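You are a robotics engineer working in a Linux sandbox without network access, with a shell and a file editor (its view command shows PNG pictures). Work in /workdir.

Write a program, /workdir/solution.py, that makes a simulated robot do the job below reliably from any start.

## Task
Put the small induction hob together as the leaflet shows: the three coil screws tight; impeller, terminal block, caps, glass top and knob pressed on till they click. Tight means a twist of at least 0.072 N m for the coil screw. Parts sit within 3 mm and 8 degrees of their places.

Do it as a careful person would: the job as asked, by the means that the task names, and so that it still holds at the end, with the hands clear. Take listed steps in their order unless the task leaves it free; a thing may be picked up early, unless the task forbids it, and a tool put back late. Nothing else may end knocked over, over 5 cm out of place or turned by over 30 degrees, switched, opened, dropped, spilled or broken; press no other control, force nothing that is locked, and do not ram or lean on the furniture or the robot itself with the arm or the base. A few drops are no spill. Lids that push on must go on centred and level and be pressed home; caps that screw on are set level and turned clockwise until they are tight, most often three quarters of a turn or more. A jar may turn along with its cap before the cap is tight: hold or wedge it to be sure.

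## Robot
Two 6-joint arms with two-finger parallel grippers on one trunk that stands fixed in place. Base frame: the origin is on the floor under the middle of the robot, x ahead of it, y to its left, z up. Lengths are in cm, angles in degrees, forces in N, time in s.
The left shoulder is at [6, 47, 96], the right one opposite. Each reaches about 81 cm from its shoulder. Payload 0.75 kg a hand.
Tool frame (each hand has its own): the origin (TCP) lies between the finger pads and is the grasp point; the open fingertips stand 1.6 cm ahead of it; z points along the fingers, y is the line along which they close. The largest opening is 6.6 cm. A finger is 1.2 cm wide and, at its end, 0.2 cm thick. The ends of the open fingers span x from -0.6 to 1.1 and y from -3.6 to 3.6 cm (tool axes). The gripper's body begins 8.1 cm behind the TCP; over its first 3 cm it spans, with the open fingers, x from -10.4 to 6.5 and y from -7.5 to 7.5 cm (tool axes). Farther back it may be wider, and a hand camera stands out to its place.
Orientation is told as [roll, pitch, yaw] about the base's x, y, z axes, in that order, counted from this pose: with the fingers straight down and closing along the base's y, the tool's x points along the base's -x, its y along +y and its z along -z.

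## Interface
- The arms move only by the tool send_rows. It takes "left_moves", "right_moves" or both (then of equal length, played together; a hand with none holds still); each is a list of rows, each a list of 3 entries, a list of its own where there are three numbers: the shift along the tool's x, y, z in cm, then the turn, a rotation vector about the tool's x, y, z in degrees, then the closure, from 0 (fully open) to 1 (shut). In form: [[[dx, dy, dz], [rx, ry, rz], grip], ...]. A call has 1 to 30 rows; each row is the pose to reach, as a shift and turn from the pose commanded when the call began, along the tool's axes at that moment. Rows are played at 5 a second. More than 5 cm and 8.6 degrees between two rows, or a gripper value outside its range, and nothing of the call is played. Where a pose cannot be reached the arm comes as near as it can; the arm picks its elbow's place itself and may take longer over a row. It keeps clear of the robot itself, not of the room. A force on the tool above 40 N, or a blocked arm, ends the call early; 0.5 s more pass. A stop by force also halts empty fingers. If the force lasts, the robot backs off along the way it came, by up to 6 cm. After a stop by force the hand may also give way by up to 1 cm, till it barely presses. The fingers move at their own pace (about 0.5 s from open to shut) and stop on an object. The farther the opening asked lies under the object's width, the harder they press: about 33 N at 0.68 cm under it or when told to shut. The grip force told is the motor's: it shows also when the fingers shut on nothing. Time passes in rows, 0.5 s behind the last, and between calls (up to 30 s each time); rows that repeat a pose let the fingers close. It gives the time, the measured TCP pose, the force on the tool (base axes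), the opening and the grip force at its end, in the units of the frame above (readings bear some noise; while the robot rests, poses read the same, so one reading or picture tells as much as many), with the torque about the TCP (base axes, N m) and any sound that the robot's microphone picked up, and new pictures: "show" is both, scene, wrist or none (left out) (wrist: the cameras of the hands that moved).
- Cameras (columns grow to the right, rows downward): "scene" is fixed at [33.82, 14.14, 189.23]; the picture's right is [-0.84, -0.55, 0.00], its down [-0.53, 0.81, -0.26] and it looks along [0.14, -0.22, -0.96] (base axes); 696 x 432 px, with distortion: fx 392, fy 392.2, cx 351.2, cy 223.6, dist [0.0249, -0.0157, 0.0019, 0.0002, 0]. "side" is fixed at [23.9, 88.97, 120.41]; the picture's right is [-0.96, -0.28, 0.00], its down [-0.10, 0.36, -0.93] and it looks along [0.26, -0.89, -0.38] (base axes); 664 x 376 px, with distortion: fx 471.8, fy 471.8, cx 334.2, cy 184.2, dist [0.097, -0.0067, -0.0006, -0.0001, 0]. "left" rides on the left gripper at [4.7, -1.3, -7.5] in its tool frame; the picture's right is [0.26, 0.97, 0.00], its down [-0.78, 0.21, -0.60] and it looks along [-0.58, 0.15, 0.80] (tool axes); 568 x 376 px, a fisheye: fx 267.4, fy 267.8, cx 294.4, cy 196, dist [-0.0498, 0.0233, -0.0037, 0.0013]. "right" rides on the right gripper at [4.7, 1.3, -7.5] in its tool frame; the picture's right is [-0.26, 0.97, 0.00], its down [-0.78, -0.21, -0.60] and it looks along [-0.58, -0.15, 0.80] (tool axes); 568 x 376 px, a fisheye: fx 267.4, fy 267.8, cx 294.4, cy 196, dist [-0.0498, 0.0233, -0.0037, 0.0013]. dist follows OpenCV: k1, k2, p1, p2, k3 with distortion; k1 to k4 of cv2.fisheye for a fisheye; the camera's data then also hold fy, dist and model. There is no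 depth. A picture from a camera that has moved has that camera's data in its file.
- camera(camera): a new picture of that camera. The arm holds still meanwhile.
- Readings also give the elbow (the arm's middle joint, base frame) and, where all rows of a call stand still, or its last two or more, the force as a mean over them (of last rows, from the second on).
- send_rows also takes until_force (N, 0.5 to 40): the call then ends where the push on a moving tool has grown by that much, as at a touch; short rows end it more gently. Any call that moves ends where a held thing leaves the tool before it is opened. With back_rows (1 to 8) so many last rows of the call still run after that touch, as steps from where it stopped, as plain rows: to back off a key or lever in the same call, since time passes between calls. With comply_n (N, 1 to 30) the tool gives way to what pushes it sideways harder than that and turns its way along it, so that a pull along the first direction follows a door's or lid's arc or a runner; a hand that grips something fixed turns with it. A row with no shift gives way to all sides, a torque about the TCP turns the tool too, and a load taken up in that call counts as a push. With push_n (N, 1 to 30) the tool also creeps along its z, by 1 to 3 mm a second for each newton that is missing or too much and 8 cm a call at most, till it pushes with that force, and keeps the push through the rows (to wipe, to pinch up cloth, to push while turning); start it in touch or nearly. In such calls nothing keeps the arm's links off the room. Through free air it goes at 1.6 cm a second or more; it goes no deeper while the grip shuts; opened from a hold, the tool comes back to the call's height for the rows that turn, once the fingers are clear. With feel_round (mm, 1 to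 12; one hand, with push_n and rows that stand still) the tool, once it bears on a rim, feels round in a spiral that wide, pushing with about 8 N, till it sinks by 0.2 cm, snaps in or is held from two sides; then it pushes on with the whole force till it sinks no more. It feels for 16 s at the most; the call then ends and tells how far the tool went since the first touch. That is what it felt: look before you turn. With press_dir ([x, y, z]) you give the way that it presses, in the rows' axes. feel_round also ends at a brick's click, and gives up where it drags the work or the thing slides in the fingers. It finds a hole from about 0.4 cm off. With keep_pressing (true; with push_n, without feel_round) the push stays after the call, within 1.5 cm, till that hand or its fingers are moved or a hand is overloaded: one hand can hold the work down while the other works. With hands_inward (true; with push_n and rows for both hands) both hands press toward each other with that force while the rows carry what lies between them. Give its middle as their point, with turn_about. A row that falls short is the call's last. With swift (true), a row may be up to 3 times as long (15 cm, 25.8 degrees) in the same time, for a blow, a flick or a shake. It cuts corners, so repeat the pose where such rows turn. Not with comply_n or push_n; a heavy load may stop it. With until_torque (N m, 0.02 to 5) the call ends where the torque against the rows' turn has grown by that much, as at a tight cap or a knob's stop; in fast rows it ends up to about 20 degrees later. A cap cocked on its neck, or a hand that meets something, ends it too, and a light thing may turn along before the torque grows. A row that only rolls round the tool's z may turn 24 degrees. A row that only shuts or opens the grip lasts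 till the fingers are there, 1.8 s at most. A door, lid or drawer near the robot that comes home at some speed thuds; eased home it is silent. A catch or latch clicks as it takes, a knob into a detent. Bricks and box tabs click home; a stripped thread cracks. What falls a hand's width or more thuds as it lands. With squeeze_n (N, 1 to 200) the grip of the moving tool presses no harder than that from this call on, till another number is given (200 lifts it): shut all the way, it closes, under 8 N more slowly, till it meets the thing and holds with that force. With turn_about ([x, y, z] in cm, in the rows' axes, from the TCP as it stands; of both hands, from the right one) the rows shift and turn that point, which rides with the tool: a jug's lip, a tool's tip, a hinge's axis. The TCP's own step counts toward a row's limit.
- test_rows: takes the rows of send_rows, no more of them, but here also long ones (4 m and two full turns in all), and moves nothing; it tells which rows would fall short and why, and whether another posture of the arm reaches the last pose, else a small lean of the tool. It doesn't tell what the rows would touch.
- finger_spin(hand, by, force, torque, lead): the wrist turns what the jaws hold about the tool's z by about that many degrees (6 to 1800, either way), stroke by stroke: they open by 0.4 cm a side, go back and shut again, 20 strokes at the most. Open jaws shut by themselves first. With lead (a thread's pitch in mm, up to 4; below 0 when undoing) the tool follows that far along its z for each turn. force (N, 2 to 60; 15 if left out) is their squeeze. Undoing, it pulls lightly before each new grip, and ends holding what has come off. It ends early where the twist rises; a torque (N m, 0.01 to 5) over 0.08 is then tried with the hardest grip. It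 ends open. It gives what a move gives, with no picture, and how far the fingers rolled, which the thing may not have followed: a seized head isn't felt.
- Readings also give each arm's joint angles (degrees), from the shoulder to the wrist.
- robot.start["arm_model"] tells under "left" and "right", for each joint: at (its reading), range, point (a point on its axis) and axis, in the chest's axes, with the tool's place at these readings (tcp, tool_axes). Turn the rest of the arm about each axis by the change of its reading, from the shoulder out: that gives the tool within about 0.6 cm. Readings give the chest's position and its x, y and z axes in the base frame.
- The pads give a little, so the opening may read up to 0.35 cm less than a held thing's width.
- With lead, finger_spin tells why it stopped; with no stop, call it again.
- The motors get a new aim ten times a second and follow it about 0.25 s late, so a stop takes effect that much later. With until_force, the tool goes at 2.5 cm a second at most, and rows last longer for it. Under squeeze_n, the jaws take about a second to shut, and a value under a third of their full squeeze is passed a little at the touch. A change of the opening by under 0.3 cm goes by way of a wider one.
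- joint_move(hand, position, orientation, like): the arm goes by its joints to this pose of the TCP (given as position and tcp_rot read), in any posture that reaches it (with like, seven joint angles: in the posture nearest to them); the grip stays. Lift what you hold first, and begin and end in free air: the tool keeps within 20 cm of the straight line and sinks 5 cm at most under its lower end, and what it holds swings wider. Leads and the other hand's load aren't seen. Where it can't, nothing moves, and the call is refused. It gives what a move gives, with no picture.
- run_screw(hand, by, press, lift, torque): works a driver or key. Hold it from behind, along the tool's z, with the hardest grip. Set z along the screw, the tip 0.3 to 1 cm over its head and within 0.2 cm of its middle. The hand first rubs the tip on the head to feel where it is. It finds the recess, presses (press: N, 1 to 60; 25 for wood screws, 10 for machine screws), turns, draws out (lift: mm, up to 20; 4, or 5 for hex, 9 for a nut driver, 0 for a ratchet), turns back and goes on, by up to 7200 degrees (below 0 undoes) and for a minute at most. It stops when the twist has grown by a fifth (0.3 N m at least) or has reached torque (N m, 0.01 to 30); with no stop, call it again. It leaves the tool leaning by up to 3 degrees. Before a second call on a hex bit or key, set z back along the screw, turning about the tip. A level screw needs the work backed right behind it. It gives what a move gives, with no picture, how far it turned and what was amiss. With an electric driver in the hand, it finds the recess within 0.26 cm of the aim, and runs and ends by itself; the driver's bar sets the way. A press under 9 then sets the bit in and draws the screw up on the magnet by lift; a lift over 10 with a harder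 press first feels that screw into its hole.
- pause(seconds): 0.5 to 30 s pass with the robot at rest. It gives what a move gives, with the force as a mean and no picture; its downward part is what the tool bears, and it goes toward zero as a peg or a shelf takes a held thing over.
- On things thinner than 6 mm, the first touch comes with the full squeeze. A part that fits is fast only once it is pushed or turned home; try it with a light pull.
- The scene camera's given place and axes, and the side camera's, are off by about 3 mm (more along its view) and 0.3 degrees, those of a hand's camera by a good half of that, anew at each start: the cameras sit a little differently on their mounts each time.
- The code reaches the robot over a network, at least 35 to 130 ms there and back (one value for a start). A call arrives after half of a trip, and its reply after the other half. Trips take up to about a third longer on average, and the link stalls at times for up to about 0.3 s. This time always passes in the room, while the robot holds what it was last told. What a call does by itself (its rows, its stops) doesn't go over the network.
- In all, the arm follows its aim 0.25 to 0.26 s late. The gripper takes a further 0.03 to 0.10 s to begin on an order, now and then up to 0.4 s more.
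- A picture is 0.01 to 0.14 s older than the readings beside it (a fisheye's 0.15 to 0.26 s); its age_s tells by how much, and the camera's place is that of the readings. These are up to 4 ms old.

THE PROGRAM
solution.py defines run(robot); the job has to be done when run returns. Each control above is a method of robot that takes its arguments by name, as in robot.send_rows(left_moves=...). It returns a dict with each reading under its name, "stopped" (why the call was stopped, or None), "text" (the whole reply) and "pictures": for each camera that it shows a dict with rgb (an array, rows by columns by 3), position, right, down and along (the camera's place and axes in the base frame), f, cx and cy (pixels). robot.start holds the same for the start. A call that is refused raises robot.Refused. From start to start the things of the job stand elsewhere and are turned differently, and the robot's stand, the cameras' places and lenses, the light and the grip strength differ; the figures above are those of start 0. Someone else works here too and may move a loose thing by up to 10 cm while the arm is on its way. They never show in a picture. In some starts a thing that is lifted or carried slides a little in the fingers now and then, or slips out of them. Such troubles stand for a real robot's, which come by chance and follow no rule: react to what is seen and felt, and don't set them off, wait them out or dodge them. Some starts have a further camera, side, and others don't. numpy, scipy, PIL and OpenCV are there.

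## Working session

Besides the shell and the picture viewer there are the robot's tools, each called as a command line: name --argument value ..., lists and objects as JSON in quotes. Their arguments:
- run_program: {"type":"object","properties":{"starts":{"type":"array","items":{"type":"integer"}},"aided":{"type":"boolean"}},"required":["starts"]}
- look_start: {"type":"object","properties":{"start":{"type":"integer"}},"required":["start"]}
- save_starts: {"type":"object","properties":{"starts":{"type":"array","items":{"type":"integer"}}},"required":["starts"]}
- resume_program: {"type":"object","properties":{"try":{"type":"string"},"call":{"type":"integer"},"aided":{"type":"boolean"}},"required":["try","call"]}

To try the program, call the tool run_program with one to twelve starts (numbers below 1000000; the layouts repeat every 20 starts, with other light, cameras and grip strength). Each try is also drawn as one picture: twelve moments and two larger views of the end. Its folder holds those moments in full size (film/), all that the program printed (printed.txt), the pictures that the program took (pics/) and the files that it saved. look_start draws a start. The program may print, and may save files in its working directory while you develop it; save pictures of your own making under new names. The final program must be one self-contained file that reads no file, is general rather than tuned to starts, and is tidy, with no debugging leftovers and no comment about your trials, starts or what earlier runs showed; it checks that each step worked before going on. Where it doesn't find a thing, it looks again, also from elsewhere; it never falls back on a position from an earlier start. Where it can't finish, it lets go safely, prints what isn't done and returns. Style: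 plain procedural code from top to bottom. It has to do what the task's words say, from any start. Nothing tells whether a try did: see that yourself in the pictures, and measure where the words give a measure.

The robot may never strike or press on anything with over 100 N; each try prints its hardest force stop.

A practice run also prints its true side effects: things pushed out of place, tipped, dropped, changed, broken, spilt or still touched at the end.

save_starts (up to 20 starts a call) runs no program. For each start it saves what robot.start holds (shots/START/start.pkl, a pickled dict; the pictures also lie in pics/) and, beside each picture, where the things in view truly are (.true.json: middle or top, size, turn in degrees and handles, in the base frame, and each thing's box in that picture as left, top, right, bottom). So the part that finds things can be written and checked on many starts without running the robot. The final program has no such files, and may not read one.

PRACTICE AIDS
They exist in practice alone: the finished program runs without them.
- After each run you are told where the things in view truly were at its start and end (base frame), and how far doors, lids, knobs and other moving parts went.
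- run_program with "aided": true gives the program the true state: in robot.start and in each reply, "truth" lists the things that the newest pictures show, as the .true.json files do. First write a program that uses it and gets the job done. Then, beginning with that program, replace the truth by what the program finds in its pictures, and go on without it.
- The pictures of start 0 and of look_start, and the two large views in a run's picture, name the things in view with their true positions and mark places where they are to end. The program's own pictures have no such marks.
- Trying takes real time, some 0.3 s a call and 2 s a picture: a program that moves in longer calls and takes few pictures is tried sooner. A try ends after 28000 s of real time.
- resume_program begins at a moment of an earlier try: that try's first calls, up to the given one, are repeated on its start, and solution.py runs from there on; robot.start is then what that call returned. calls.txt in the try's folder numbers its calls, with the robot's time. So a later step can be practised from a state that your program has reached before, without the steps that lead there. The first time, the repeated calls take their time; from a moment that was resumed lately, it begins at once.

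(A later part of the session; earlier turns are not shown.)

```bash
cd /workdir; cat > /tmp/a.py <<'E'
import json,pickle,glob
import numpy as np
for s in range(20):
    st=pickle.load(open(f'shots/{s}/start.pkl','rb'))
    print('==',s,list(st['pictures']),st['left_position'],st['right_position'],st['chest position'],st['arm_model']['left']['point'][1])
    for c,p in st['pictures'].items(): print('   ',c,p['rgb'].shape,p['position'],p['f'],p['along'])
    t=json.load(open(f'shots/{s}/pics/000_scene.true.json'))
    print('; '.join(f"{x['name'][:14]} {x['centre']} {x['yaw']}" for x in t['things']))
E
python3 /tmp/a.py
```

```text
== 0 ['scene', 'right', 'left', 'side'] [35.13, -1.2, 97.1] [31.27, -27.73, 110.42] [0.0, -0.0, 96.0] [6.0, 47.0, 0.0]
    scene (432, 696, 3) [ 33.82  14.14 189.23] 392.0 [ 0.1441 -0.2195 -0.9649]
    right (376, 568, 3) [ 26.56 -26.43 118.09] 267.4 [ 0.5676 -0.1586 -0.8079]
    left (376, 568, 3) [ 30.42  -2.53 104.61] 267.4 [ 0.5685  0.1608 -0.8068]
    side (376, 664, 3) [ 23.9   88.97 120.41] 471.8 [ 0.255  -0.8896 -0.3789]
cooling fan fr [69.8, -41.5, 76.0] -90.0; green power mo [49.8, -23.5, 77.1] -90.0; key and displa [39.8, -1.5, 78.1] -90.0; touch key spri [52.8, -34.5, 76.0] -90.0; touch key spri [52.8, -39.0, 76.0] -90.0; air baffle [46.8, -41.5, 76.3] -90.0; induction coil [65.4, -25.5, 76.8] -90.0; sensor holder [52.8, -43.5, 75.9] -90.0; heat sensor [40.8, -32.5, 76.0] -90.0; fan impeller [60.3, -41.5, 75.9] -90.0; red retaining  [39.8, 15.0, 75.8] -90.0; red retaining  [39.8, 19.4, 75.8] -90.0; red retaining  [39.8, 23.8, 75.8] -90.0; red retaining  [39.8, 28.2, 75.8] -90.0; mains terminal [46.8, -34.0, 76.0] -90.0; coil screw [40.8, -17.5, 75.8] -90.0
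== 1 ['scene', 'right', 'left', 'side'] [35.16, -0.1, 97.15] [43.01, -40.39, 101.94] [0.01, -0.01, 95.98] [6.0, 47.0, 0.0]
    scene (432, 696, 3) [ 53.55  -9.24 191.4 ] 392.3 [-0.0641  0.0363 -0.9973]
    right (376, 568, 3) [ 38.45 -39.05 109.62] 267.4 [ 0.5633 -0.1559 -0.8115]
    left (376, 568, 3) [ 30.54  -1.42 104.66] 267.4 [ 0.568   0.161  -0.8072]
    side (376, 664, 3) [ 12.08  88.3  107.81] 503.4 [ 0.3553 -0.9075 -0.2242]
cooling fan fr [69.8, -41.5, 76.0] -90.0; green power mo [49.8, -23.5, 77.1] -90.0; key and displa [39.8, -1.5, 78.1] -90.0; touch key spri [52.8, -34.5, 76.0] -90.0; touch key spri [52.8, -39.0, 76.0] -90.0; air baffle [46.8, -41.5, 76.3] -90.0; induction coil [65.4, -25.5, 76.8] -90.0; sensor holder [52.8, -43.5, 75.9] -90.0; heat sensor [40.8, -32.5, 76.0] -90.0; fan impeller [60.3, -41.5, 75.9] -90.0; red retaining  [39.8, 15.0, 75.8] -90.0; red retaining  [39.8, 19.4, 75.8] -90.0; red retaining  [39.8, 23.8, 75.8] -90.0; red retaining  [39.8, 28.2, 75.8] -90.0; mains terminal [46.8, -34.0, 76.0] -90.0; coil screw [40.8, -17.5, 75.8] -90.0
== 2 ['scene', 'right', 'left', 'side'] [28.77, 1.15, 104.75] [32.89, -33.04, 108.96] [0.0, -0.0, 96.0] [6.0, 47.0, 0.0]
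    scene (432, 696, 3) [ 11.37  22.48 219.44] 581.6 [ 0.2581 -0.247  -0.934 ]
    right (376, 568, 3) [ 28.21 -31.73 116.63] 267.4 [ 0.5677 -0.1556 -0.8083]
    left (376, 568, 3) [ 24.09  -0.14 112.27] 267.4 [ 0.5712  0.163  -0.8044]
    side (376, 664, 3) [-12.08 108.61 137.31] 503.4 [ 0.423  -0.8217 -0.382 ]
cooling fan fr [69.8, -41.5, 76.0] -90.0; green power mo [49.8, -23.5, 77.1] -90.0; key and displa [39.8, -1.5, 78.1] -90.0; touch key spri [52.8, -34.5, 76.0] -90.0; touch key spri [52.8, -39.0, 76.0] -90.0; air baffle [46.8, -41.5, 76.3] -90.0; induction coil [65.4, -25.5, 76.8] -90.0; sensor holder [52.8, -43.5, 75.9] -90.0; heat sensor [40.8, -32.5, 76.0] -90.0; fan impeller [60.3, -41.5, 75.9] -90.0; red retaining  [39.8, 15.0, 75.8] -90.0; red retaining  [39.8, 19.4, 75.8] -90.0; red retaining  [39.8, 23.8, 75.8] -90.0; red retaining  [39.8, 28.2, 75.8] -90.0; mains terminal [46.8, -34.0, 76.0] -90.0; coil screw [40.8, -25.5, 75.8] -90.0
== 3 ['scene', 'right', 'left', 'side'] [28.81, -0.63, 104.5] [42.95, -33.89, 100.07] [-0.01, -0.0, 96.01] [6.0, 47.0, 0.0]
    scene (432, 696, 3) [ 15.96  37.93 216.34] 544.6 [ 0.2398 -0.3198 -0.9166]
    right (376, 568, 3) [ 38.31 -32.59 107.75] 267.4 [ 0.5686 -0.154  -0.808 ]
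    left (376, 568, 3) [ 24.12  -1.94 112.02] 267.4 [ 0.5727  0.1629 -0.8034]
    side (376, 664, 3) [  2.39  76.91 129.19] 462.9 [ 0.451  -0.7682 -0.4543]
cooling fan fr [69.8, -41.5, 76.0] -90.0; green power mo [49.8, -23.5, 77.1] -90.0; key and displa [39.8, -1.5, 78.1] -90.0; touch key spri [52.8, -34.5, 76.0] -90.0; touch key spri [52.8, -39.0, 76.0] -90.0; air baffle [46.8, -41.5, 76.3] -90.0; induction coil [65.4, -25.5, 76.8] -90.0; sensor holder [52.8, -43.5, 75.9] -90.0; heat sensor [40.8, -32.5, 76.0] -90.0; fan impeller [60.3, -41.5, 75.9] -90.0; red retaining  [39.8, 15.0, 75.8] -90.0; red retaining  [39.8, 19.4, 75.8] -90.0; red retaining  [39.8, 23.8, 75.8] -90.0; red retaining  [39.8, 28.2, 75.8] -90.0; mains terminal [46.8, -34.0, 76.0] -90.0; coil screw [40.8, -17.5, 75.8] -90.0
== 4 ['scene', 'right', 'left', 'side'] [28.73, 2.5, 103.51] [31.72, -34.28, 108.32] [-0.01, 0.01, 96.0] [6.0, 47.0, 0.0]
    scene (432, 696, 3) [ 34.3   -2.1  190.67] 409.3 [ 0.1016 -0.0365 -0.9942]
    right (376, 568, 3) [ 27.15 -32.98 116.03] 267.4 [ 0.5678 -0.1587 -0.8078]
    left (376, 568, 3) [ 24.07   1.12 110.99] 267.4 [ 0.5722  0.1602 -0.8044]
    side (376, 664, 3) [ -6.4  113.56 130.24] 503.4 [ 0.3811 -0.8623 -0.3334]
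cooling fan fr [69.8, -41.5, 76.0] -90.0; green power mo [49.8, -23.5, 77.1] -90.0; key and displa [39.8, -1.5, 78.1] -90.0; touch key spri [52.8, -34.5, 76.0] -90.0; touch key spri [52.8, -39.0, 76.0] -90.0; air baffle [46.8, -41.5, 76.3] -90.0; induction coil [65.4, -25.5, 76.8] -90.0; sensor holder [52.8, -43.5, 75.9] -90.0; heat sensor [40.8, -32.5, 76.0] -90.0; fan impeller [60.3, -41.5, 75.9] -90.0; red retaining  [39.8, 15.0, 75.8] -90.0; red retaining  [39.8, 19.4, 75.8] -90.0; red retaining  [39.8, 23.8, 75.8] -90.0; red retaining  [39.8, 28.2, 75.8] -90.0; mains terminal [46.8, -34.0, 76.0] -90.0; coil screw [40.8, -25.5, 75.8] -90.0
== 5 ['scene', 'right', 'left', 'side'] [28.64, 3.26, 104.85] [37.29, -36.62, 103.03] [0.01, 0.0, 96.0] [6.0, 47.0, 0.0]
    scene (432, 696, 3) [ 27.83  -0.77 189.78] 551.4 [ 0.2313 -0.055  -0.9713]
    right (376, 568, 3) [ 32.65 -35.28 110.72] 267.4 [ 0.5684 -0.155  -0.8081]
    left (376, 568, 3) [ 23.98   1.95 112.35] 267.4 [ 0.572   0.1632 -0.8038]
    side (376, 664, 3) [ 13.57  82.32 130.31] 449.3 [ 0.3917 -0.7913 -0.4695]
cooling fan fr [69.8, -41.5, 76.0] -90.0; green power mo [49.8, -23.5, 77.1] -90.0; key and displa [39.8, -1.5, 78.1] -90.0; touch key spri [52.8, -34.5, 76.0] -90.0; touch key spri [52.8, -39.0, 76.0] -90.0; air baffle [46.8, -41.5, 76.3] -90.0; induction coil [65.4, -25.5, 76.8] -90.0; sensor holder [52.8, -43.5, 75.9] -90.0; heat sensor [40.8, -32.5, 76.0] -90.0; fan impeller [60.3, -41.5, 75.9] -90.0; red retaining  [39.8, 15.0, 75.8] -90.0; red retaining  [39.8, 19.4, 75.8] -90.0; red retaining  [39.8, 23.8, 75.8] -90.0; red retaining  [39.8, 28.2, 75.8] -90.0; mains terminal [46.8, -34.0, 76.0] -90.0; coil screw [40.8, -17.5, 75.8] -90.0
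== 6 ['scene', 'right', 'left', 'side'] [28.64, 3.31, 105.48] [32.92, -29.74, 107.1] [-0.01, -0.01, 96.0] [6.0, 47.0, 0.0]
    scene (432, 696, 3) [ 30.39  -3.84 190.57] 529.9 [ 0.1757 -0.0138 -0.9843]
    right (376, 568, 3) [ 28.23 -28.5  114.77] 267.4 [ 0.5684 -0.1576 -0.8075]
    left (376, 568, 3) [ 23.95   1.95 112.96] 267.4 [ 0.5706  0.1641 -0.8047]
    side (376, 664, 3) [ -1.01  79.56 119.71] 503.4 [ 0.4771 -0.8056 -0.3512]
cooling fan fr [69.8, -41.5, 76.0] -90.0; green power mo [49.8, -23.5, 77.1] -90.0; key and displa [39.8, -1.5, 78.1] -90.0; touch key spri [52.8, -34.5, 76.0] -90.0; touch key spri [52.8, -39.0, 76.0] -90.0; air baffle [46.8, -41.5, 76.3] -90.0; induction coil [65.4, -25.5, 76.8] -90.0; sensor holder [52.8, -43.5, 75.9] -90.0; heat sensor [40.8, -32.5, 76.0] -90.0; fan impeller [60.3, -41.5, 75.9] -90.0; red retaining  [39.8, 15.0, 75.8] -90.0; red retaining  [39.8, 19.4, 75.8] -90.0; red retaining  [39.8, 23.8, 75.8] -90.0; red retaining  [39.8, 28.2, 75.8] -90.0; mains terminal [46.8, -34.0, 76.0] -90.0; coil screw [40.8, -21.5, 75.8] -90.0
== 7 ['scene', 'right', 'left', 'side'] [34.89, 4.56, 97.21] [35.07, -39.09, 105.07] [0.01, -0.0, 96.03] [6.0, 47.0, 0.0]
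    scene (432, 696, 3) [ 23.12  -0.96 188.19] 428.2 [ 0.2104 -0.0621 -0.9756]
    right (376, 568, 3) [ 30.51 -37.81 112.74] 267.4 [ 0.5688 -0.1552 -0.8078]
    left (376, 568, 3) [ 30.27   3.2  104.72] 267.4 [ 0.5721  0.1618 -0.8041]
    side (376, 664, 3) [ -7.03 113.15 129.62] 503.4 [ 0.3887 -0.8605 -0.3292]
cooling fan fr [69.8, -41.5, 76.0] -90.0; green power mo [49.8, -23.5, 77.1] -90.0; key and displa [39.8, -1.5, 78.1] -90.0; touch key spri [52.8, -34.5, 76.0] -90.0; touch key spri [52.8, -39.0, 76.0] -90.0; air baffle [46.8, -41.5, 76.3] -90.0; induction coil [65.4, -25.5, 76.8] -90.0; sensor holder [52.8, -43.5, 75.9] -90.0; heat sensor [40.8, -32.5, 76.0] -90.0; fan impeller [60.3, -41.5, 75.9] -90.0; red retaining  [39.8, 15.0, 75.8] -90.0; red retaining  [39.8, 19.4, 75.8] -90.0; red retaining  [39.8, 23.8, 75.8] -90.0; red retaining  [39.8, 28.2, 75.8] -90.0; mains terminal [46.8, -34.0, 76.0] -90.0; coil screw [40.8, -17.5, 75.8] -90.0
== 8 ['scene', 'right', 'left', 'side'] [35.16, -0.78, 97.1] [40.04, -34.93, 100.03] [0.01, 0.0, 95.98] [6.0, 47.0, 0.0]
    scene (432, 696, 3) [ 20.02  11.25 188.3 ] 436.4 [ 0.2594 -0.2359 -0.9365]
    right (376, 568, 3) [ 35.39 -33.7  107.69] 267.4 [ 0.5662 -0.1549 -0.8096]
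    left (376, 568, 3) [ 30.48  -2.13 104.63] 267.4 [ 0.5702  0.1622 -0.8054]
    side (376, 664, 3) [ 28.72  88.76 129.01] 445.4 [ 0.1585 -0.8716 -0.464 ]
cooling fan fr [69.8, -41.5, 76.0] -90.0; green power mo [49.8, -23.5, 77.1] -90.0; key and displa [39.8, -1.5, 78.1] -90.0; touch key spri [52.8, -34.5, 76.0] -90.0; touch key spri [52.8, -39.0, 76.0] -90.0; air baffle [46.8, -41.5, 76.3] -90.0; induction coil [65.4, -25.5, 76.8] -90.0; sensor holder [52.8, -43.5, 75.9] -90.0; heat sensor [40.8, -32.5, 76.0] -90.0; fan impeller [60.3, -41.5, 75.9] -90.0; red retaining  [39.8, 15.0, 75.8] -90.0; red retaining  [39.8, 19.4, 75.8] -90.0; red retaining  [39.8, 23.8, 75.8] -90.0; red retaining  [39.8, 28.2, 75.8] -90.0; mains terminal [46.8, -34.0, 76.0] -90.0; coil screw [40.8, -17.5, 75.8] -90.0
== 9 ['scene', 'right', 'left', 'side'] [34.88, 4.54, 97.24] [34.58, -37.99, 108.41] [0.0, 0.01, 95.99] [6.0, 47.0, 0.0]
    scene (432, 696, 3) [ 34.78  -9.09 190.62] 471.1 [ 0.1216  0.0092 -0.9925]
    right (376, 568, 3) [ 29.98 -36.76 116.12] 267.4 [ 0.5657 -0.1549 -0.81  ]
    left (376, 568, 3) [ 30.23   3.15 104.76] 267.4 [ 0.5693  0.1608 -0.8063]
    side (376, 664, 3) [ 27.96  92.87 107.86] 503.4 [ 0.2162 -0.9487 -0.2306]
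cooling fan fr [69.8, -41.5, 76.0] -90.0; green power mo [49.8, -23.5, 77.1] -90.0; key and displa [39.8, -1.5, 78.1] -90.0; touch key spri [52.8, -34.5, 76.0] -90.0; touch key spri [52.8, -39.0, 76.0] -90.0; air baffle [46.8, -41.5, 76.3] -90.0; induction coil [65.4, -25.5, 76.8] -90.0; sensor holder [52.8, -43.5, 75.9] -90.0; heat sensor [40.8, -32.5, 76.0] -90.0; fan impeller [60.3, -41.5, 75.9] -90.0; red retaining  [39.8, 15.0, 75.8] -90.0; red retaining  [39.8, 19.4, 75.8] -90.0; red retaining  [39.8, 23.8, 75.8] -90.0; red retaining  [39.8, 28.2, 75.8] -90.0; mains terminal [46.8, -34.0, 76.0] -90.0; coil screw [40.8, -17.5, 75.8] -90.0
== 10 ['scene', 'right', 'left', 'side'] [35.04, 2.83, 97.18] [38.5, -36.9, 102.34] [0.01, 0.01, 96.01] [6.0, 47.0, 0.0]
    scene (432, 696, 3) [ 14.95  39.32 214.63] 532.1 [ 0.2297 -0.3402 -0.9119]
    right (376, 568, 3) [ 33.85 -35.68 110.04] 267.4 [ 0.5686 -0.1571 -0.8075]
    left (376, 568, 3) [ 30.37   1.46 104.68] 267.4 [ 0.5697  0.1627 -0.8055]
    side (376, 664, 3) [ 17.88  88.44 110.86] 503.4 [ 0.3025 -0.9145 -0.2685]
cooling fan fr [69.8, -41.5, 76.0] -90.0; green power mo [49.8, -23.5, 77.1] -90.0; key and displa [39.8, -1.5, 78.1] -90.0; touch key spri [52.8, -34.5, 76.0] -90.0; touch key spri [52.8, -39.0, 76.0] -90.0; air baffle [46.8, -41.5, 76.3] -90.0; induction coil [65.4, -25.5, 76.8] -90.0; sensor holder [52.8, -43.5, 75.9] -90.0; heat sensor [40.8, -32.5, 76.0] -90.0; fan impeller [60.3, -41.5, 75.9] -90.0; red retaining  [39.8, 15.0, 75.8] -90.0; red retaining  [39.8, 19.4, 75.8] -90.0; red retaining  [39.8, 23.8, 75.8] -90.0; red retaining  [39.8, 28.2, 75.8] -90.0; mains terminal [46.8, -34.0, 76.0] -90.0; coil screw [40.8, -17.5, 75.8] -90.0
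== 11 ['scene', 'right', 'left', 'side'] [34.83, 4.92, 97.26] [40.49, -37.66, 102.87] [-0.01, 0.0, 96.01] [6.0, 47.0, 0.0]
    scene (432, 696, 3) [ 18.42  23.71 220.27] 553.4 [ 0.2115 -0.2446 -0.9463]
    right (376, 568, 3) [ 35.78 -36.36 110.53] 267.4 [ 0.5667 -0.1565 -0.8089]
    left (376, 568, 3) [ 30.16   3.62 104.77] 267.4 [ 0.5688  0.1596 -0.8068]
    side (376, 664, 3) [  9.29  85.81 109.61] 503.4 [ 0.4072 -0.8795 -0.2463]
cooling fan fr [69.8, -41.5, 76.0] -90.0; green power mo [49.8, -23.5, 77.1] -90.0; key and displa [39.8, -1.5, 78.1] -90.0; touch key spri [52.8, -34.5, 76.0] -90.0; touch key spri [52.8, -39.0, 76.0] -90.0; air baffle [46.8, -41.5, 76.3] -90.0; induction coil [65.4, -25.5, 76.8] -90.0; sensor holder [52.8, -43.5, 75.9] -90.0; heat sensor [40.8, -32.5, 76.0] -90.0; fan impeller [60.3, -41.5, 75.9] -90.0; red retaining  [39.8, 15.0, 75.8] -90.0; red retaining  [39.8, 19.4, 75.8] -90.0; red retaining  [39.8, 23.8, 75.8] -90.0; red retaining  [39.8, 28.2, 75.8] -90.0; mains terminal [46.8, -34.0, 76.0] -90.0; coil screw [40.8, -17.5, 75.8] -90.0
== 12 ['scene', 'right', 'left', 'side'] [35.17, -0.4, 97.15] [32.86, -34.8, 100.64] [-0.01, -0.01, 95.99] [6.0, 47.0, 0.0]
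    scene (432, 696, 3) [ 31.85 -13.15 189.87] 437.2 [ 0.1202  0.0383 -0.992 ]
    right (376, 568, 3) [ 28.23 -33.46 108.33] 267.4 [ 0.5677 -0.1555 -0.8084]
    left (376, 568, 3) [ 30.55  -1.71 104.63] 267.4 [ 0.5694  0.162  -0.8059]
    side (376, 664, 3) [  7.29  83.94 118.06] 493.0 [ 0.3747 -0.8612 -0.3435]
cooling fan fr [69.8, -41.5, 76.0] -90.0; green power mo [49.8, -23.5, 77.1] -90.0; key and displa [39.8, -1.5, 78.1] -90.0; touch key spri [52.8, -34.5, 76.0] -90.0; touch key spri [52.8, -39.0, 76.0] -90.0; air baffle [46.8, -41.5, 76.3] -90.0; induction coil [65.4, -25.5, 76.8] -90.0; sensor holder [52.8, -43.5, 75.9] -90.0; heat sensor [40.8, -32.5, 76.0] -90.0; fan impeller [60.3, -41.5, 75.9] -90.0; red retaining  [39.8, 15.0, 75.8] -90.0; red retaining  [39.8, 19.4, 75.8] -90.0; red retaining  [39.8, 23.8, 75.8] -90.0; red retaining  [39.8, 28.2, 75.8] -90.0; mains terminal [46.8, -34.0, 76.0] -90.0; coil screw [40.8, -17.5, 75.8] -90.0
== 13 ['scene', 'right', 'left', 'side'] [28.72, -1.35, 97.21] [37.57, -31.11, 104.02] [0.0, -0.02, 96.0] [6.0, 47.0, 0.0]
    scene (432, 696, 3) [ 15.97  13.31 183.19] 470.8 [ 0.3457 -0.2314 -0.9094]
    right (376, 568, 3) [ 33.01 -29.87 111.7 ] 267.4 [ 0.5676 -0.1576 -0.8081]
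    left (376, 568, 3) [ 24.08  -2.73 104.66] 267.4 [ 0.5724  0.1617 -0.8039]
    side (376, 664, 3) [ 42.82  92.21 115.11] 476.1 [ 0.0285 -0.945  -0.3258]
cooling fan fr [69.8, -41.5, 76.0] -90.0; green power mo [49.8, -23.5, 77.1] -90.0; key and displa [39.8, -1.5, 78.1] -90.0; touch key spri [52.8, -34.5, 76.0] -90.0; touch key spri [52.8, -39.0, 76.0] -90.0; air baffle [46.8, -41.5, 76.3] -90.0; induction coil [65.4, -25.5, 76.8] -90.0; sensor holder [52.8, -43.5, 75.9] -90.0; heat sensor [40.8, -32.5, 76.0] -90.0; fan impeller [60.3, -41.5, 75.9] -90.0; red retaining  [39.8, 15.0, 75.8] -90.0; red retaining  [39.8, 19.4, 75.8] -90.0; red retaining  [39.8, 23.8, 75.8] -90.0; red retaining  [39.8, 28.2, 75.8] -90.0; mains terminal [46.8, -34.0, 76.0] -90.0; coil screw [40.8, -17.5, 75.8] -90.0
== 14 ['scene', 'right', 'left', 'side'] [28.79, -0.4, 103.61] [37.39, -29.04, 110.14] [-0.0, -0.0, 96.0] [6.0, 47.0, 0.0]
    scene (432, 696, 3) [ 30.18   8.67 190.43] 411.9 [ 0.1609 -0.1937 -0.9678]
    right (376, 568, 3) [ 32.74 -27.81 117.84] 267.4 [ 0.5677 -0.1584 -0.8079]
    left (376, 568, 3) [ 24.1   -1.76 111.12] 267.4 [ 0.5728  0.1608 -0.8038]
    side (376, 664, 3) [  9.92  86.29 117.9 ] 502.1 [ 0.382  -0.8607 -0.3367]
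cooling fan fr [69.8, -41.5, 76.0] -90.0; green power mo [49.8, -23.5, 77.1] -90.0; key and displa [39.8, -1.5, 78.1] -90.0; touch key spri [52.8, -34.5, 76.0] -90.0; touch key spri [52.8, -39.0, 76.0] -90.0; air baffle [46.8, -41.5, 76.3] -90.0; induction coil [65.4, -25.5, 76.8] -90.0; sensor holder [52.8, -43.5, 75.9] -90.0; heat sensor [40.8, -32.5, 76.0] -90.0; fan impeller [60.3, -41.5, 75.9] -90.0; red retaining  [39.8, 15.0, 75.8] -90.0; red retaining  [39.8, 19.4, 75.8] -90.0; red retaining  [39.8, 23.8, 75.8] -90.0; red retaining  [39.8, 28.2, 75.8] -90.0; mains terminal [46.8, -34.0, 76.0] -90.0; glass hob top [59.0, 27.5, 76.5] -90.0
== 15 ['scene', 'right', 'left', 'side'] [28.72, -1.37, 97.17] [44.16, -39.36, 104.47] [0.01, 0.01, 96.01] [6.0, 47.0, 0.0]
    scene (432, 696, 3) [ 28.85   5.87 190.82] 416.0 [ 0.1773 -0.1882 -0.966 ]
    right (376, 568, 3) [ 39.59 -38.05 112.19] 267.4 [ 0.5642 -0.1533 -0.8113]
    left (376, 568, 3) [ 24.1   -2.66 104.64] 267.4 [ 0.5717  0.1617 -0.8043]
    side (376, 664, 3) [  4.89 120.79 127.6 ] 503.4 [ 0.321  -0.8949 -0.3099]
cooling fan fr [69.8, -41.5, 76.0] -90.0; green power mo [49.8, -23.5, 77.1] -90.0; key and displa [39.8, -1.5, 78.1] -90.0; touch key spri [52.8, -34.5, 76.0] -90.0; touch key spri [52.8, -39.0, 76.0] -90.0; air baffle [46.8, -41.5, 76.3] -90.0; induction coil [65.4, -25.5, 76.8] -90.0; sensor holder [52.8, -43.5, 75.9] -90.0; heat sensor [40.8, -32.5, 76.0] -90.0; fan impeller [60.3, -41.5, 75.9] -90.0; red retaining  [39.8, 15.0, 75.8] -90.0; red retaining  [39.8, 19.4, 75.8] -90.0; red retaining  [39.8, 23.8, 75.8] -90.0; red retaining  [39.8, 28.2, 75.8] -90.0; mains terminal [46.8, -34.0, 76.0] -90.0; coil screw [40.8, -17.5, 75.8] -90.0
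== 16 ['scene', 'right', 'left', 'side'] [35.16, 1.41, 97.13] [40.24, -38.67, 105.39] [0.01, -0.01, 96.02] [6.0, 47.0, 0.0]
    scene (432, 696, 3) [ 26.61  14.07 188.44] 410.2 [ 0.1997 -0.2371 -0.9507]
    right (376, 568, 3) [ 35.61 -37.43 113.08] 267.4 [ 0.5673 -0.1562 -0.8086]
    left (376, 568, 3) [3.0460e+01 3.0000e-02 1.0464e+02] 267.4 [ 0.5708  0.1629 -0.8048]
    side (376, 664, 3) [ 13.48 123.63 122.26] 503.4 [ 0.2629 -0.9264 -0.2697]
cooling fan fr [69.8, -41.5, 76.0] -90.0; green power mo [49.8, -23.5, 77.1] -90.0; key and displa [39.8, -1.5, 78.1] -90.0; touch key spri [52.8, -34.5, 76.0] -90.0; touch key spri [52.8, -39.0, 76.0] -90.0; air baffle [46.8, -41.5, 76.3] -90.0; induction coil [65.4, -25.5, 76.8] -90.0; sensor holder [52.8, -43.5, 75.9] -90.0; heat sensor [40.8, -32.5, 76.0] -90.0; fan impeller [60.3, -41.5, 75.9] -90.0; red retaining  [39.8, 15.0, 75.8] -90.0; red retaining  [39.8, 19.4, 75.8] -90.0; red retaining  [39.8, 23.8, 75.8] -90.0; red retaining  [39.8, 28.2, 75.8] -90.0; mains terminal [46.8, -34.0, 76.0] -90.0; coil screw [40.8, -17.5, 75.8] -90.0
== 17 ['scene', 'right', 'left', 'side'] [35.22, -0.53, 97.19] [38.34, -41.45, 103.36] [0.01, 0.0, 95.99] [6.0, 47.0, 0.0]
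    scene (432, 696, 3) [ 34.44 -10.46 190.02] 447.2 [ 0.1231  0.012  -0.9923]
    right (376, 568, 3) [ 33.66 -40.18 111.06] 267.4 [ 0.5648 -0.1564 -0.8103]
    left (376, 568, 3) [ 30.54  -1.85 104.68] 267.4 [ 0.5697  0.1608 -0.806 ]
    side (376, 664, 3) [ 36.09  92.74 113.65] 487.7 [ 0.1135 -0.9457 -0.3045]
cooling fan fr [69.8, -41.5, 76.0] -90.0; green power mo [49.8, -23.5, 77.1] -90.0; key and displa [39.8, -1.5, 78.1] -90.0; touch key spri [52.8, -34.5, 76.0] -90.0; touch key spri [52.8, -39.0, 76.0] -90.0; air baffle [46.8, -41.5, 76.3] -90.0; induction coil [65.4, -25.5, 76.8] -90.0; sensor holder [52.8, -43.5, 75.9] -90.0; heat sensor [40.8, -32.5, 76.0] -90.0; fan impeller [60.3, -41.5, 75.9] -90.0; red retaining  [39.8, 15.0, 75.8] -90.0; red retaining  [39.8, 19.4, 75.8] -90.0; red retaining  [39.8, 23.8, 75.8] -90.0; red retaining  [39.8, 28.2, 75.8] -90.0; mains terminal [46.8, -34.0, 76.0] -90.0; coil screw [40.8, -17.5, 75.8] -90.0
== 18 ['scene', 'right', 'left', 'side'] [28.67, -1.29, 97.2] [36.31, -35.17, 104.64] [-0.01, -0.01, 96.0] [6.0, 47.0, 0.0]
    scene (432, 696, 3) [ 44.02 -12.08 191.75] 401.6 [ 0.0242  0.056  -0.9981]
    right (376, 568, 3) [ 31.69 -33.96 112.32] 267.4 [ 0.567  -0.1541 -0.8093]
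    left (376, 568, 3) [ 24.    -2.64 104.72] 267.4 [ 0.5697  0.1607 -0.806 ]
    side (376, 664, 3) [  2.46  78.04 130.45] 458.4 [ 0.4021 -0.7895 -0.4637]
cooling fan fr [69.8, -41.5, 76.0] -90.0; green power mo [49.8, -23.5, 77.1] -90.0; key and displa [39.8, -1.5, 78.1] -90.0; touch key spri [52.8, -34.5, 76.0] -90.0; touch key spri [52.8, -39.0, 76.0] -90.0; air baffle [46.8, -41.5, 76.3] -90.0; induction coil [65.4, -25.5, 76.8] -90.0; sensor holder [52.8, -43.5, 75.9] -90.0; heat sensor [40.8, -32.5, 76.0] -90.0; fan impeller [60.3, -41.5, 75.9] -90.0; red retaining  [39.8, 15.0, 75.8] -90.0; red retaining  [39.8, 19.4, 75.8] -90.0; red retaining  [39.8, 23.8, 75.8] -90.0; red retaining  [39.8, 28.2, 75.8] -90.0; mains terminal [46.8, -34.0, 76.0] -90.0; coil screw [40.8, -17.5, 75.8] -90.0
== 19 ['scene', 'right', 'left', 'side'] [35.17, 0.61, 97.09] [39.5, -41.79, 108.56] [-0.0, -0.0, 96.02] [6.0, 47.0, 0.0]
    scene (432, 696, 3) [ 32.22  -5.07 190.64] 476.5 [ 0.1255 -0.0054 -0.9921]
    right (376, 568, 3) [ 34.91 -40.56 116.27] 267.4 [ 0.5671 -0.1542 -0.8091]
    left (376, 568, 3) [ 30.53  -0.79 104.6 ] 267.4 [ 0.5694  0.1644 -0.8054]
    side (376, 664, 3) [ -0.88 119.42 118.77] 503.4 [ 0.3643 -0.9005 -0.2375]
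cooling fan fr [69.8, -41.5, 76.0] -90.0; green power mo [49.8, -23.5, 77.1] -90.0; key and displa [39.8, -1.5, 78.1] -90.0; touch key spri [52.8, -34.5, 76.0] -90.0; touch key spri [52.8, -39.0, 76.0] -90.0; air baffle [46.8, -41.5, 76.3] -90.0; induction coil [65.4, -25.5, 76.8] -90.0; sensor holder [52.8, -43.5, 75.9] -90.0; heat sensor [40.8, -32.5, 76.0] -90.0; fan impeller [60.3, -41.5, 75.9] -90.0; red retaining  [39.8, 15.0, 75.8] -90.0; red retaining  [39.8, 19.4, 75.8] -90.0; red retaining  [39.8, 23.8, 75.8] -90.0; red retaining  [39.8, 28.2, 75.8] -90.0; mains terminal [46.8, -34.0, 76.0] -90.0; coil screw [40.8, -17.5, 75.8] -90.0
```

```bash
cd /workdir; cat > /tmp/m.py <<'E'
import cv2,numpy as np
for k in range(2):
    ims=[cv2.resize(cv2.imread(f'shots/{s}/pics/000_scene.png'),(640,400)) for s in range(k*9,k*9+9)]
    cv2.imwrite(f'/tmp/m{k}.png',np.vstack([np.hstack(ims[i*3:i*3+3]) for i in range(3)]))
E
python3 /tmp/m.py
```

```text
(no output)
```

View /tmp/m0.png

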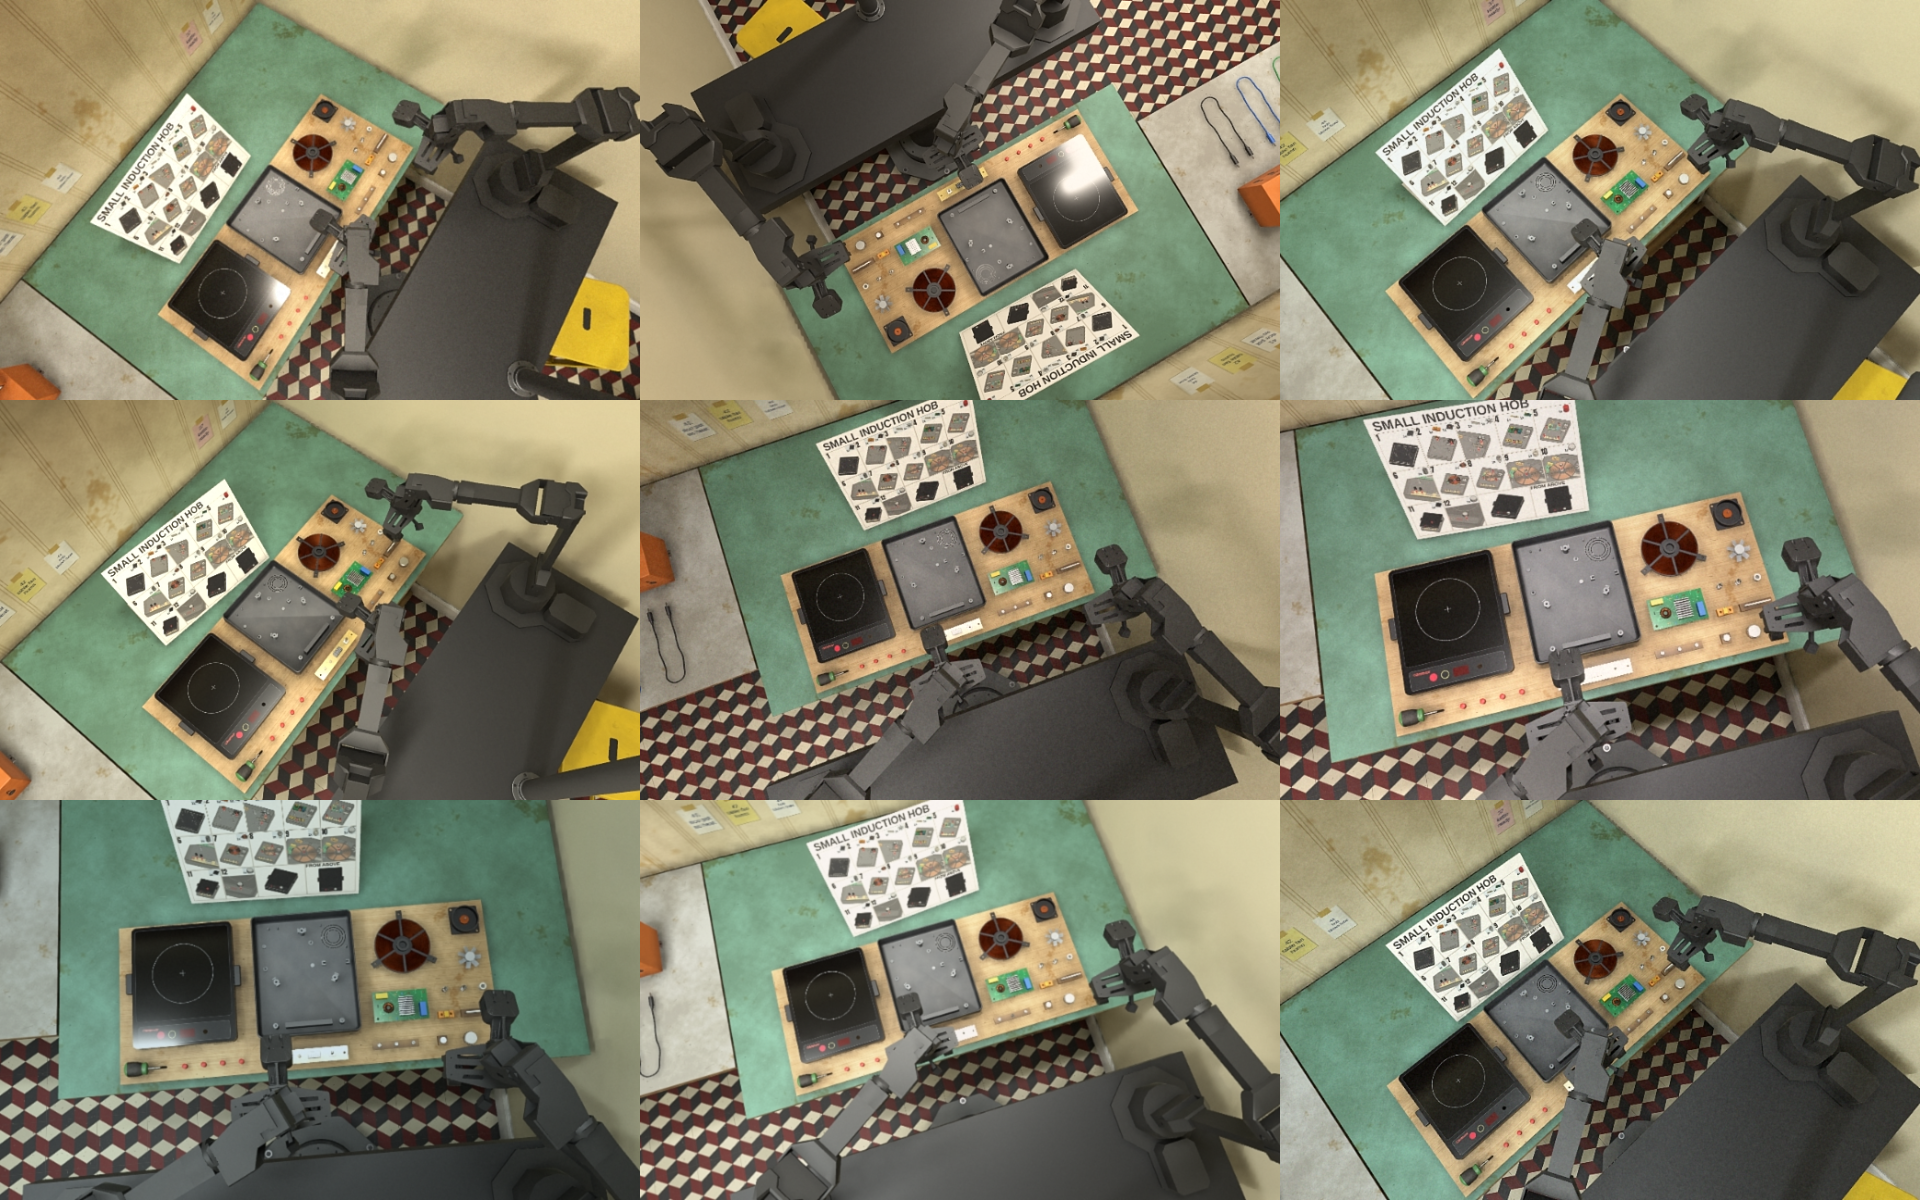

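```bash
mkdir -p /workdir/dev; cd /workdir; cat > dev/cam.py <<'E'
import numpy as np, cv2, json, pickle
def camR(p): return np.array([p['right'],p['down'],p['along']],float).T
def Kof(p): return np.array([[p['f'],0,p['cx']],[0,p.get('fy',p['f']),p['cy']],[0,0,1.]])
def project(p,X):
    X=np.asarray(X,float); sh=X.shape[:-1]
    c=(X.reshape(-1,3)-np.array(p['position']))@camR(p)
    d=np.array(p['dist'])
    if p['model']=='fisheye':
        r=np.hypot(c[:,0],c[:,1])+1e-12; t=np.arctan2(r,c[:,2])
        td=t*(1+d[0]*t**2+d[1]*t**4+d[2]*t**6+d[3]*t**8)
        x=c[:,0]/r*td;y=c[:,1]/r*td
    else:
        a=c[:,0]/c[:,2];b=c[:,1]/c[:,2];r2=a*a+b*b
        k=1+d[0]*r2+d[1]*r2**2+d[4]*r2**3
        x=a*k+2*d[2]*a*b+d[3]*(r2+2*a*a);y=b*k+d[2]*(r2+2*b*b)+2*d[3]*a*b
    return np.stack([p['f']*x+p['cx'],p['fy']*y+p['cy']],-1).reshape(sh+(2,))
def rays(p,uv):
    uv=np.asarray(uv,float); sh=uv.shape[:-1]; uv=uv.reshape(-1,2)
    d=np.array(p['dist'])
    if p['model']=='fisheye':
        x=(uv[:,0]-p['cx'])/p['f'];y=(uv[:,1]-p['cy'])/p['fy'];td=np.hypot(x,y)+1e-12;t=td.copy()
        for _ in range(8):
            t-=(t*(1+d[0]*t**2+d[1]*t**4+d[2]*t**6+d[3]*t**8)-td)/(1+3*d[0]*t**2+5*d[1]*t**4+7*d[2]*t**6+9*d[3]*t**8)
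        c=np.stack([x/td*np.sin(t),y/td*np.sin(t),np.cos(t)],-1)
    else:
        n=cv2.undistortPoints(uv[:,None],Kof(p),d)[:,0]; c=np.c_[n,np.ones(len(n))]; c/=np.linalg.norm(c,axis=1)[:,None]
    return (c@camR(p).T).reshape(sh+(3,))
def onz(p,uv,z):
    r=rays(p,uv);o=np.array(p['position']);return o+r*((z-o[2])/r[...,2])[...,None]
def tri(obs):
    A=np.zeros((3,3));b=np.zeros(3)
    for p,uv in obs:
        r=rays(p,uv);M=np.eye(3)-np.outer(r,r);A+=M;b+=M@np.array(p['position'])
    return np.linalg.solve(A,b)
def load(path):
    p=json.load(open(path[:-4]+'.json'));p['rgb']=cv2.imread(path)[...,::-1].copy();return p
E
cat > /tmp/a.py <<'E'
import sys;sys.path.insert(0,'/workdir/dev')
from cam import *
st=pickle.load(open('shots/0/start.pkl','rb'));P=st['pictures']
for a,b in zip([(98,240),(205,101),(264,176),(195,286)],[(12,111),(160,78),(226,183),(127,270)]):
    print(tri([(P['scene'],a),(P['side'],b)]))
print(onz(P['scene'],[(172,337),(283,423),(347,101)],75.2))
im=cv2.imread('shots/5/pics/000_scene.png');cv2.imwrite('/tmp/a.png',cv2.resize(im[0:360,80:580],None,fx=3.6,fy=3.6,interpolation=cv2.INTER_CUBIC))
E
python3 /tmp/a.py
```

```text
[ 93.59665107  29.33577254 101.37995433]
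[ 96.83404048 -12.75789066  99.94259124]
[81.24125209 -9.86360768 75.52106201]
[79.01647586 28.68971461 73.96904368]
[[ 74.59708373  42.74469304  75.2       ]
 [ 36.06594984  43.42839908  75.2       ]
 [ 74.95779903 -46.00111392  75.2       ]]
```

View /tmp/a.png

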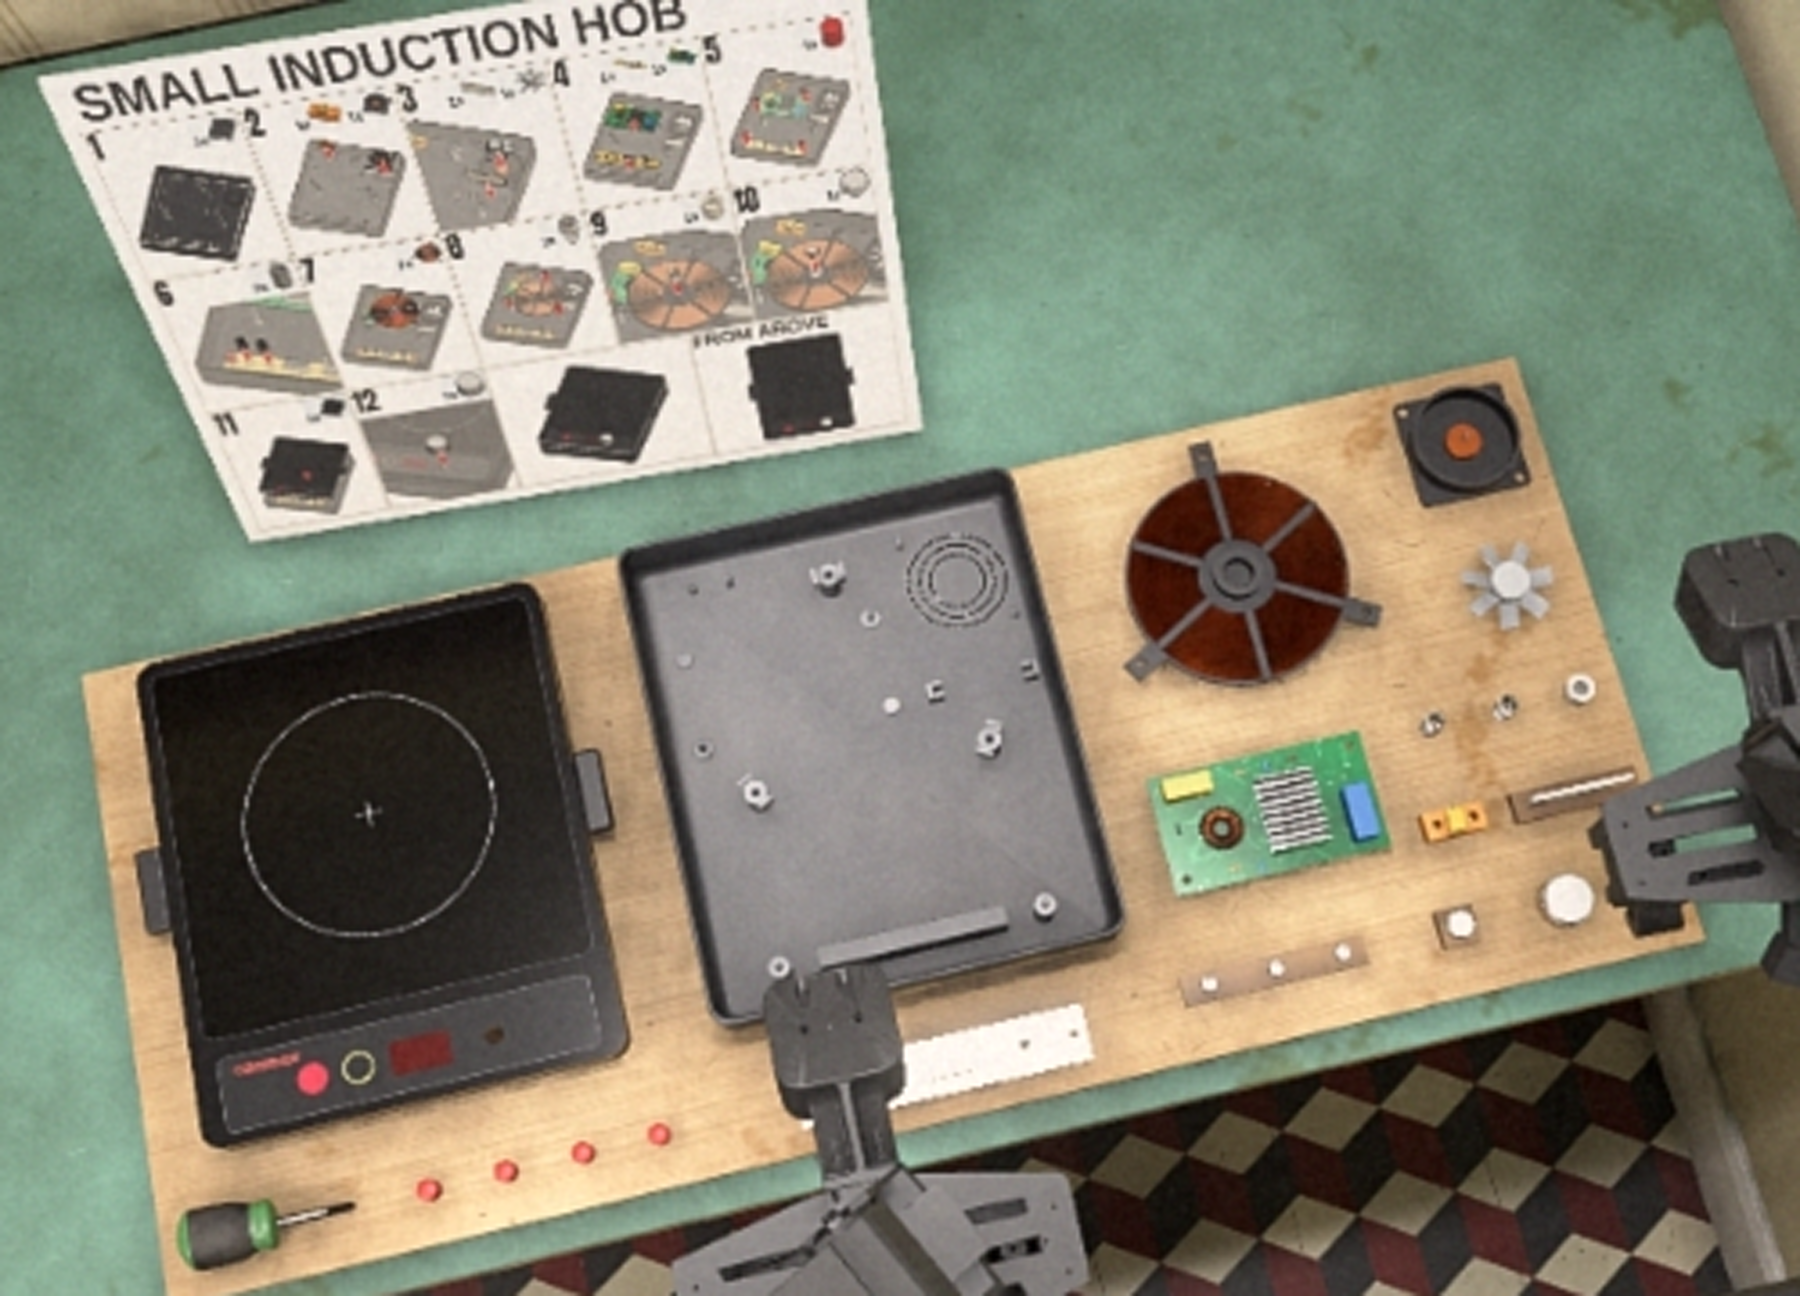

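```bash
cd /workdir; cat > dev/x0.py <<'E'
import numpy as np, pickle, time, os
from scipy.spatial.transform import Rotation as Rot
R0=np.diag([-1.,1,-1])
SH={'left':np.array([6,47,96.]),'right':np.array([6,-47,96.])}
LOG=[];CMD={};GR={'left':0,'right':0};S={}
def rotm(rpy): return Rot.from_euler('xyz',rpy,degrees=True).as_matrix()@R0
def rv(v): return Rot.from_rotvec(np.radians(v)).as_matrix()
def note(r,tag=''):
    S['last']=r
    d={k:v for k,v in r.items() if k!='pictures'}
    d['pictures']={c:dict(p) for c,p in (r.get('pictures') or {}).items()}
    d['tag']=tag;d['cmd']={h:(p.copy(),R.copy()) for h,(p,R) in CMD.items()}
    LOG.append(d);return r
def begin(robot):
    S['robot']=robot
    for h in SH: CMD[h]=(np.array(robot.start[h+'_position']),rotm(robot.start[h+'_tcp_rot']))
    note(robot.start,'start')
def finish(): pickle.dump(LOG,open('log.pkl','wb'))
def go(h,p,R=None,g=None,step=3.,hold=0,show='none',tag='',**kw):
    p=np.array(p,float);R=CMD[h][1] if R is None else R
    if g is not None: GR[h]=g
    while True:
        p0,Ra=CMD[h]
        d=Ra.T@(p-p0);w=np.degrees(Rot.from_matrix(Ra.T@R).as_rotvec())
        n=max(1,int(np.ceil(max(np.linalg.norm(d)/step,np.linalg.norm(w)/7))))
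        m=min(n,30-hold)
        rows=[[list(d*i/n),list(w*i/n),GR[h]] for i in range(1,m+1)]
        rows+=[rows[-1]]*hold
        r=S['robot'].send_rows(**{h+'_moves':rows},show=show if m==n else 'none',**kw)
        CMD[h]=(p0+Ra@d*m/n,Ra@rv(w*m/n))
        note(r,tag)
        e=np.array(r[h+'_position'])-CMD[h][0];er=np.degrees(Rot.from_matrix(rotm(r[h+'_tcp_rot'])@CMD[h][1].T).as_rotvec())
        print(len(LOG)-1,tag,h,'t',r['time'],'cmd',CMD[h][0].round(2),'err',e.round(2),er.round(1),'F',r[h+'_ft_force'],'gap',r[h+'_finger_gap'],r['stopped'] or '')
        if r['stopped'] or m==n: return r
def tool(h,p,tilt,spin=0):
    d=np.array(p)-SH[h];az=np.degrees(np.arctan2(d[1],d[0]))
    return rv([0,0,az])@rv([0,-tilt,0])@rv([0,0,spin])@R0
def reach(h,p,R): return np.linalg.norm(np.array(p)-20*R[:,2]-SH[h])
def mintilt(h,p,lim=59):
    for t in range(0,100):
        if reach(h,p,tool(h,p,t))<lim: return t
def snap(c,tag=''):
    return note(S['robot'].camera(camera=c),tag)
E
cat > dev/e1.py <<'E'
def run(robot):
    begin(robot)
    print(os.getcwd(),os.cpu_count(),[a for a in dir(robot) if not a.startswith('_')])
    for t in robot.start.get('truth',[]): print(t)
    try:
        h='left'
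        r=go(h,[40,20,100],tool(h,[40,20,100],20));print(r['text']);print(list(r))
        for p,t in [([78,25,99],55),([74,14,99],60),([78,24,90],55),([73,12,90],55)]:
            print(reach(h,p,tool(h,p,t)))
            go(h,p,tool(h,p,t),hold=2,show='wrist',tag='leaflet')
        go(h,[40,40,100],tool(h,[40,40,100],0))
        h='right'
        for p,t in [([70,-8,99],55),([69,-6,92],55)]:
            print(reach(h,p,tool(h,p,t)))
            go(h,p,tool(h,p,t),hold=2,show='wrist',tag='leaflet')
        go(h,[25,-50,100],tool(h,[25,-50,100],0))
        r=snap('scene');print(r['text'],list(r))
        snap('side')
    finally: finish()
E
cat dev/x0.py dev/e1.py > solution.py
```

```text
(no output)
```

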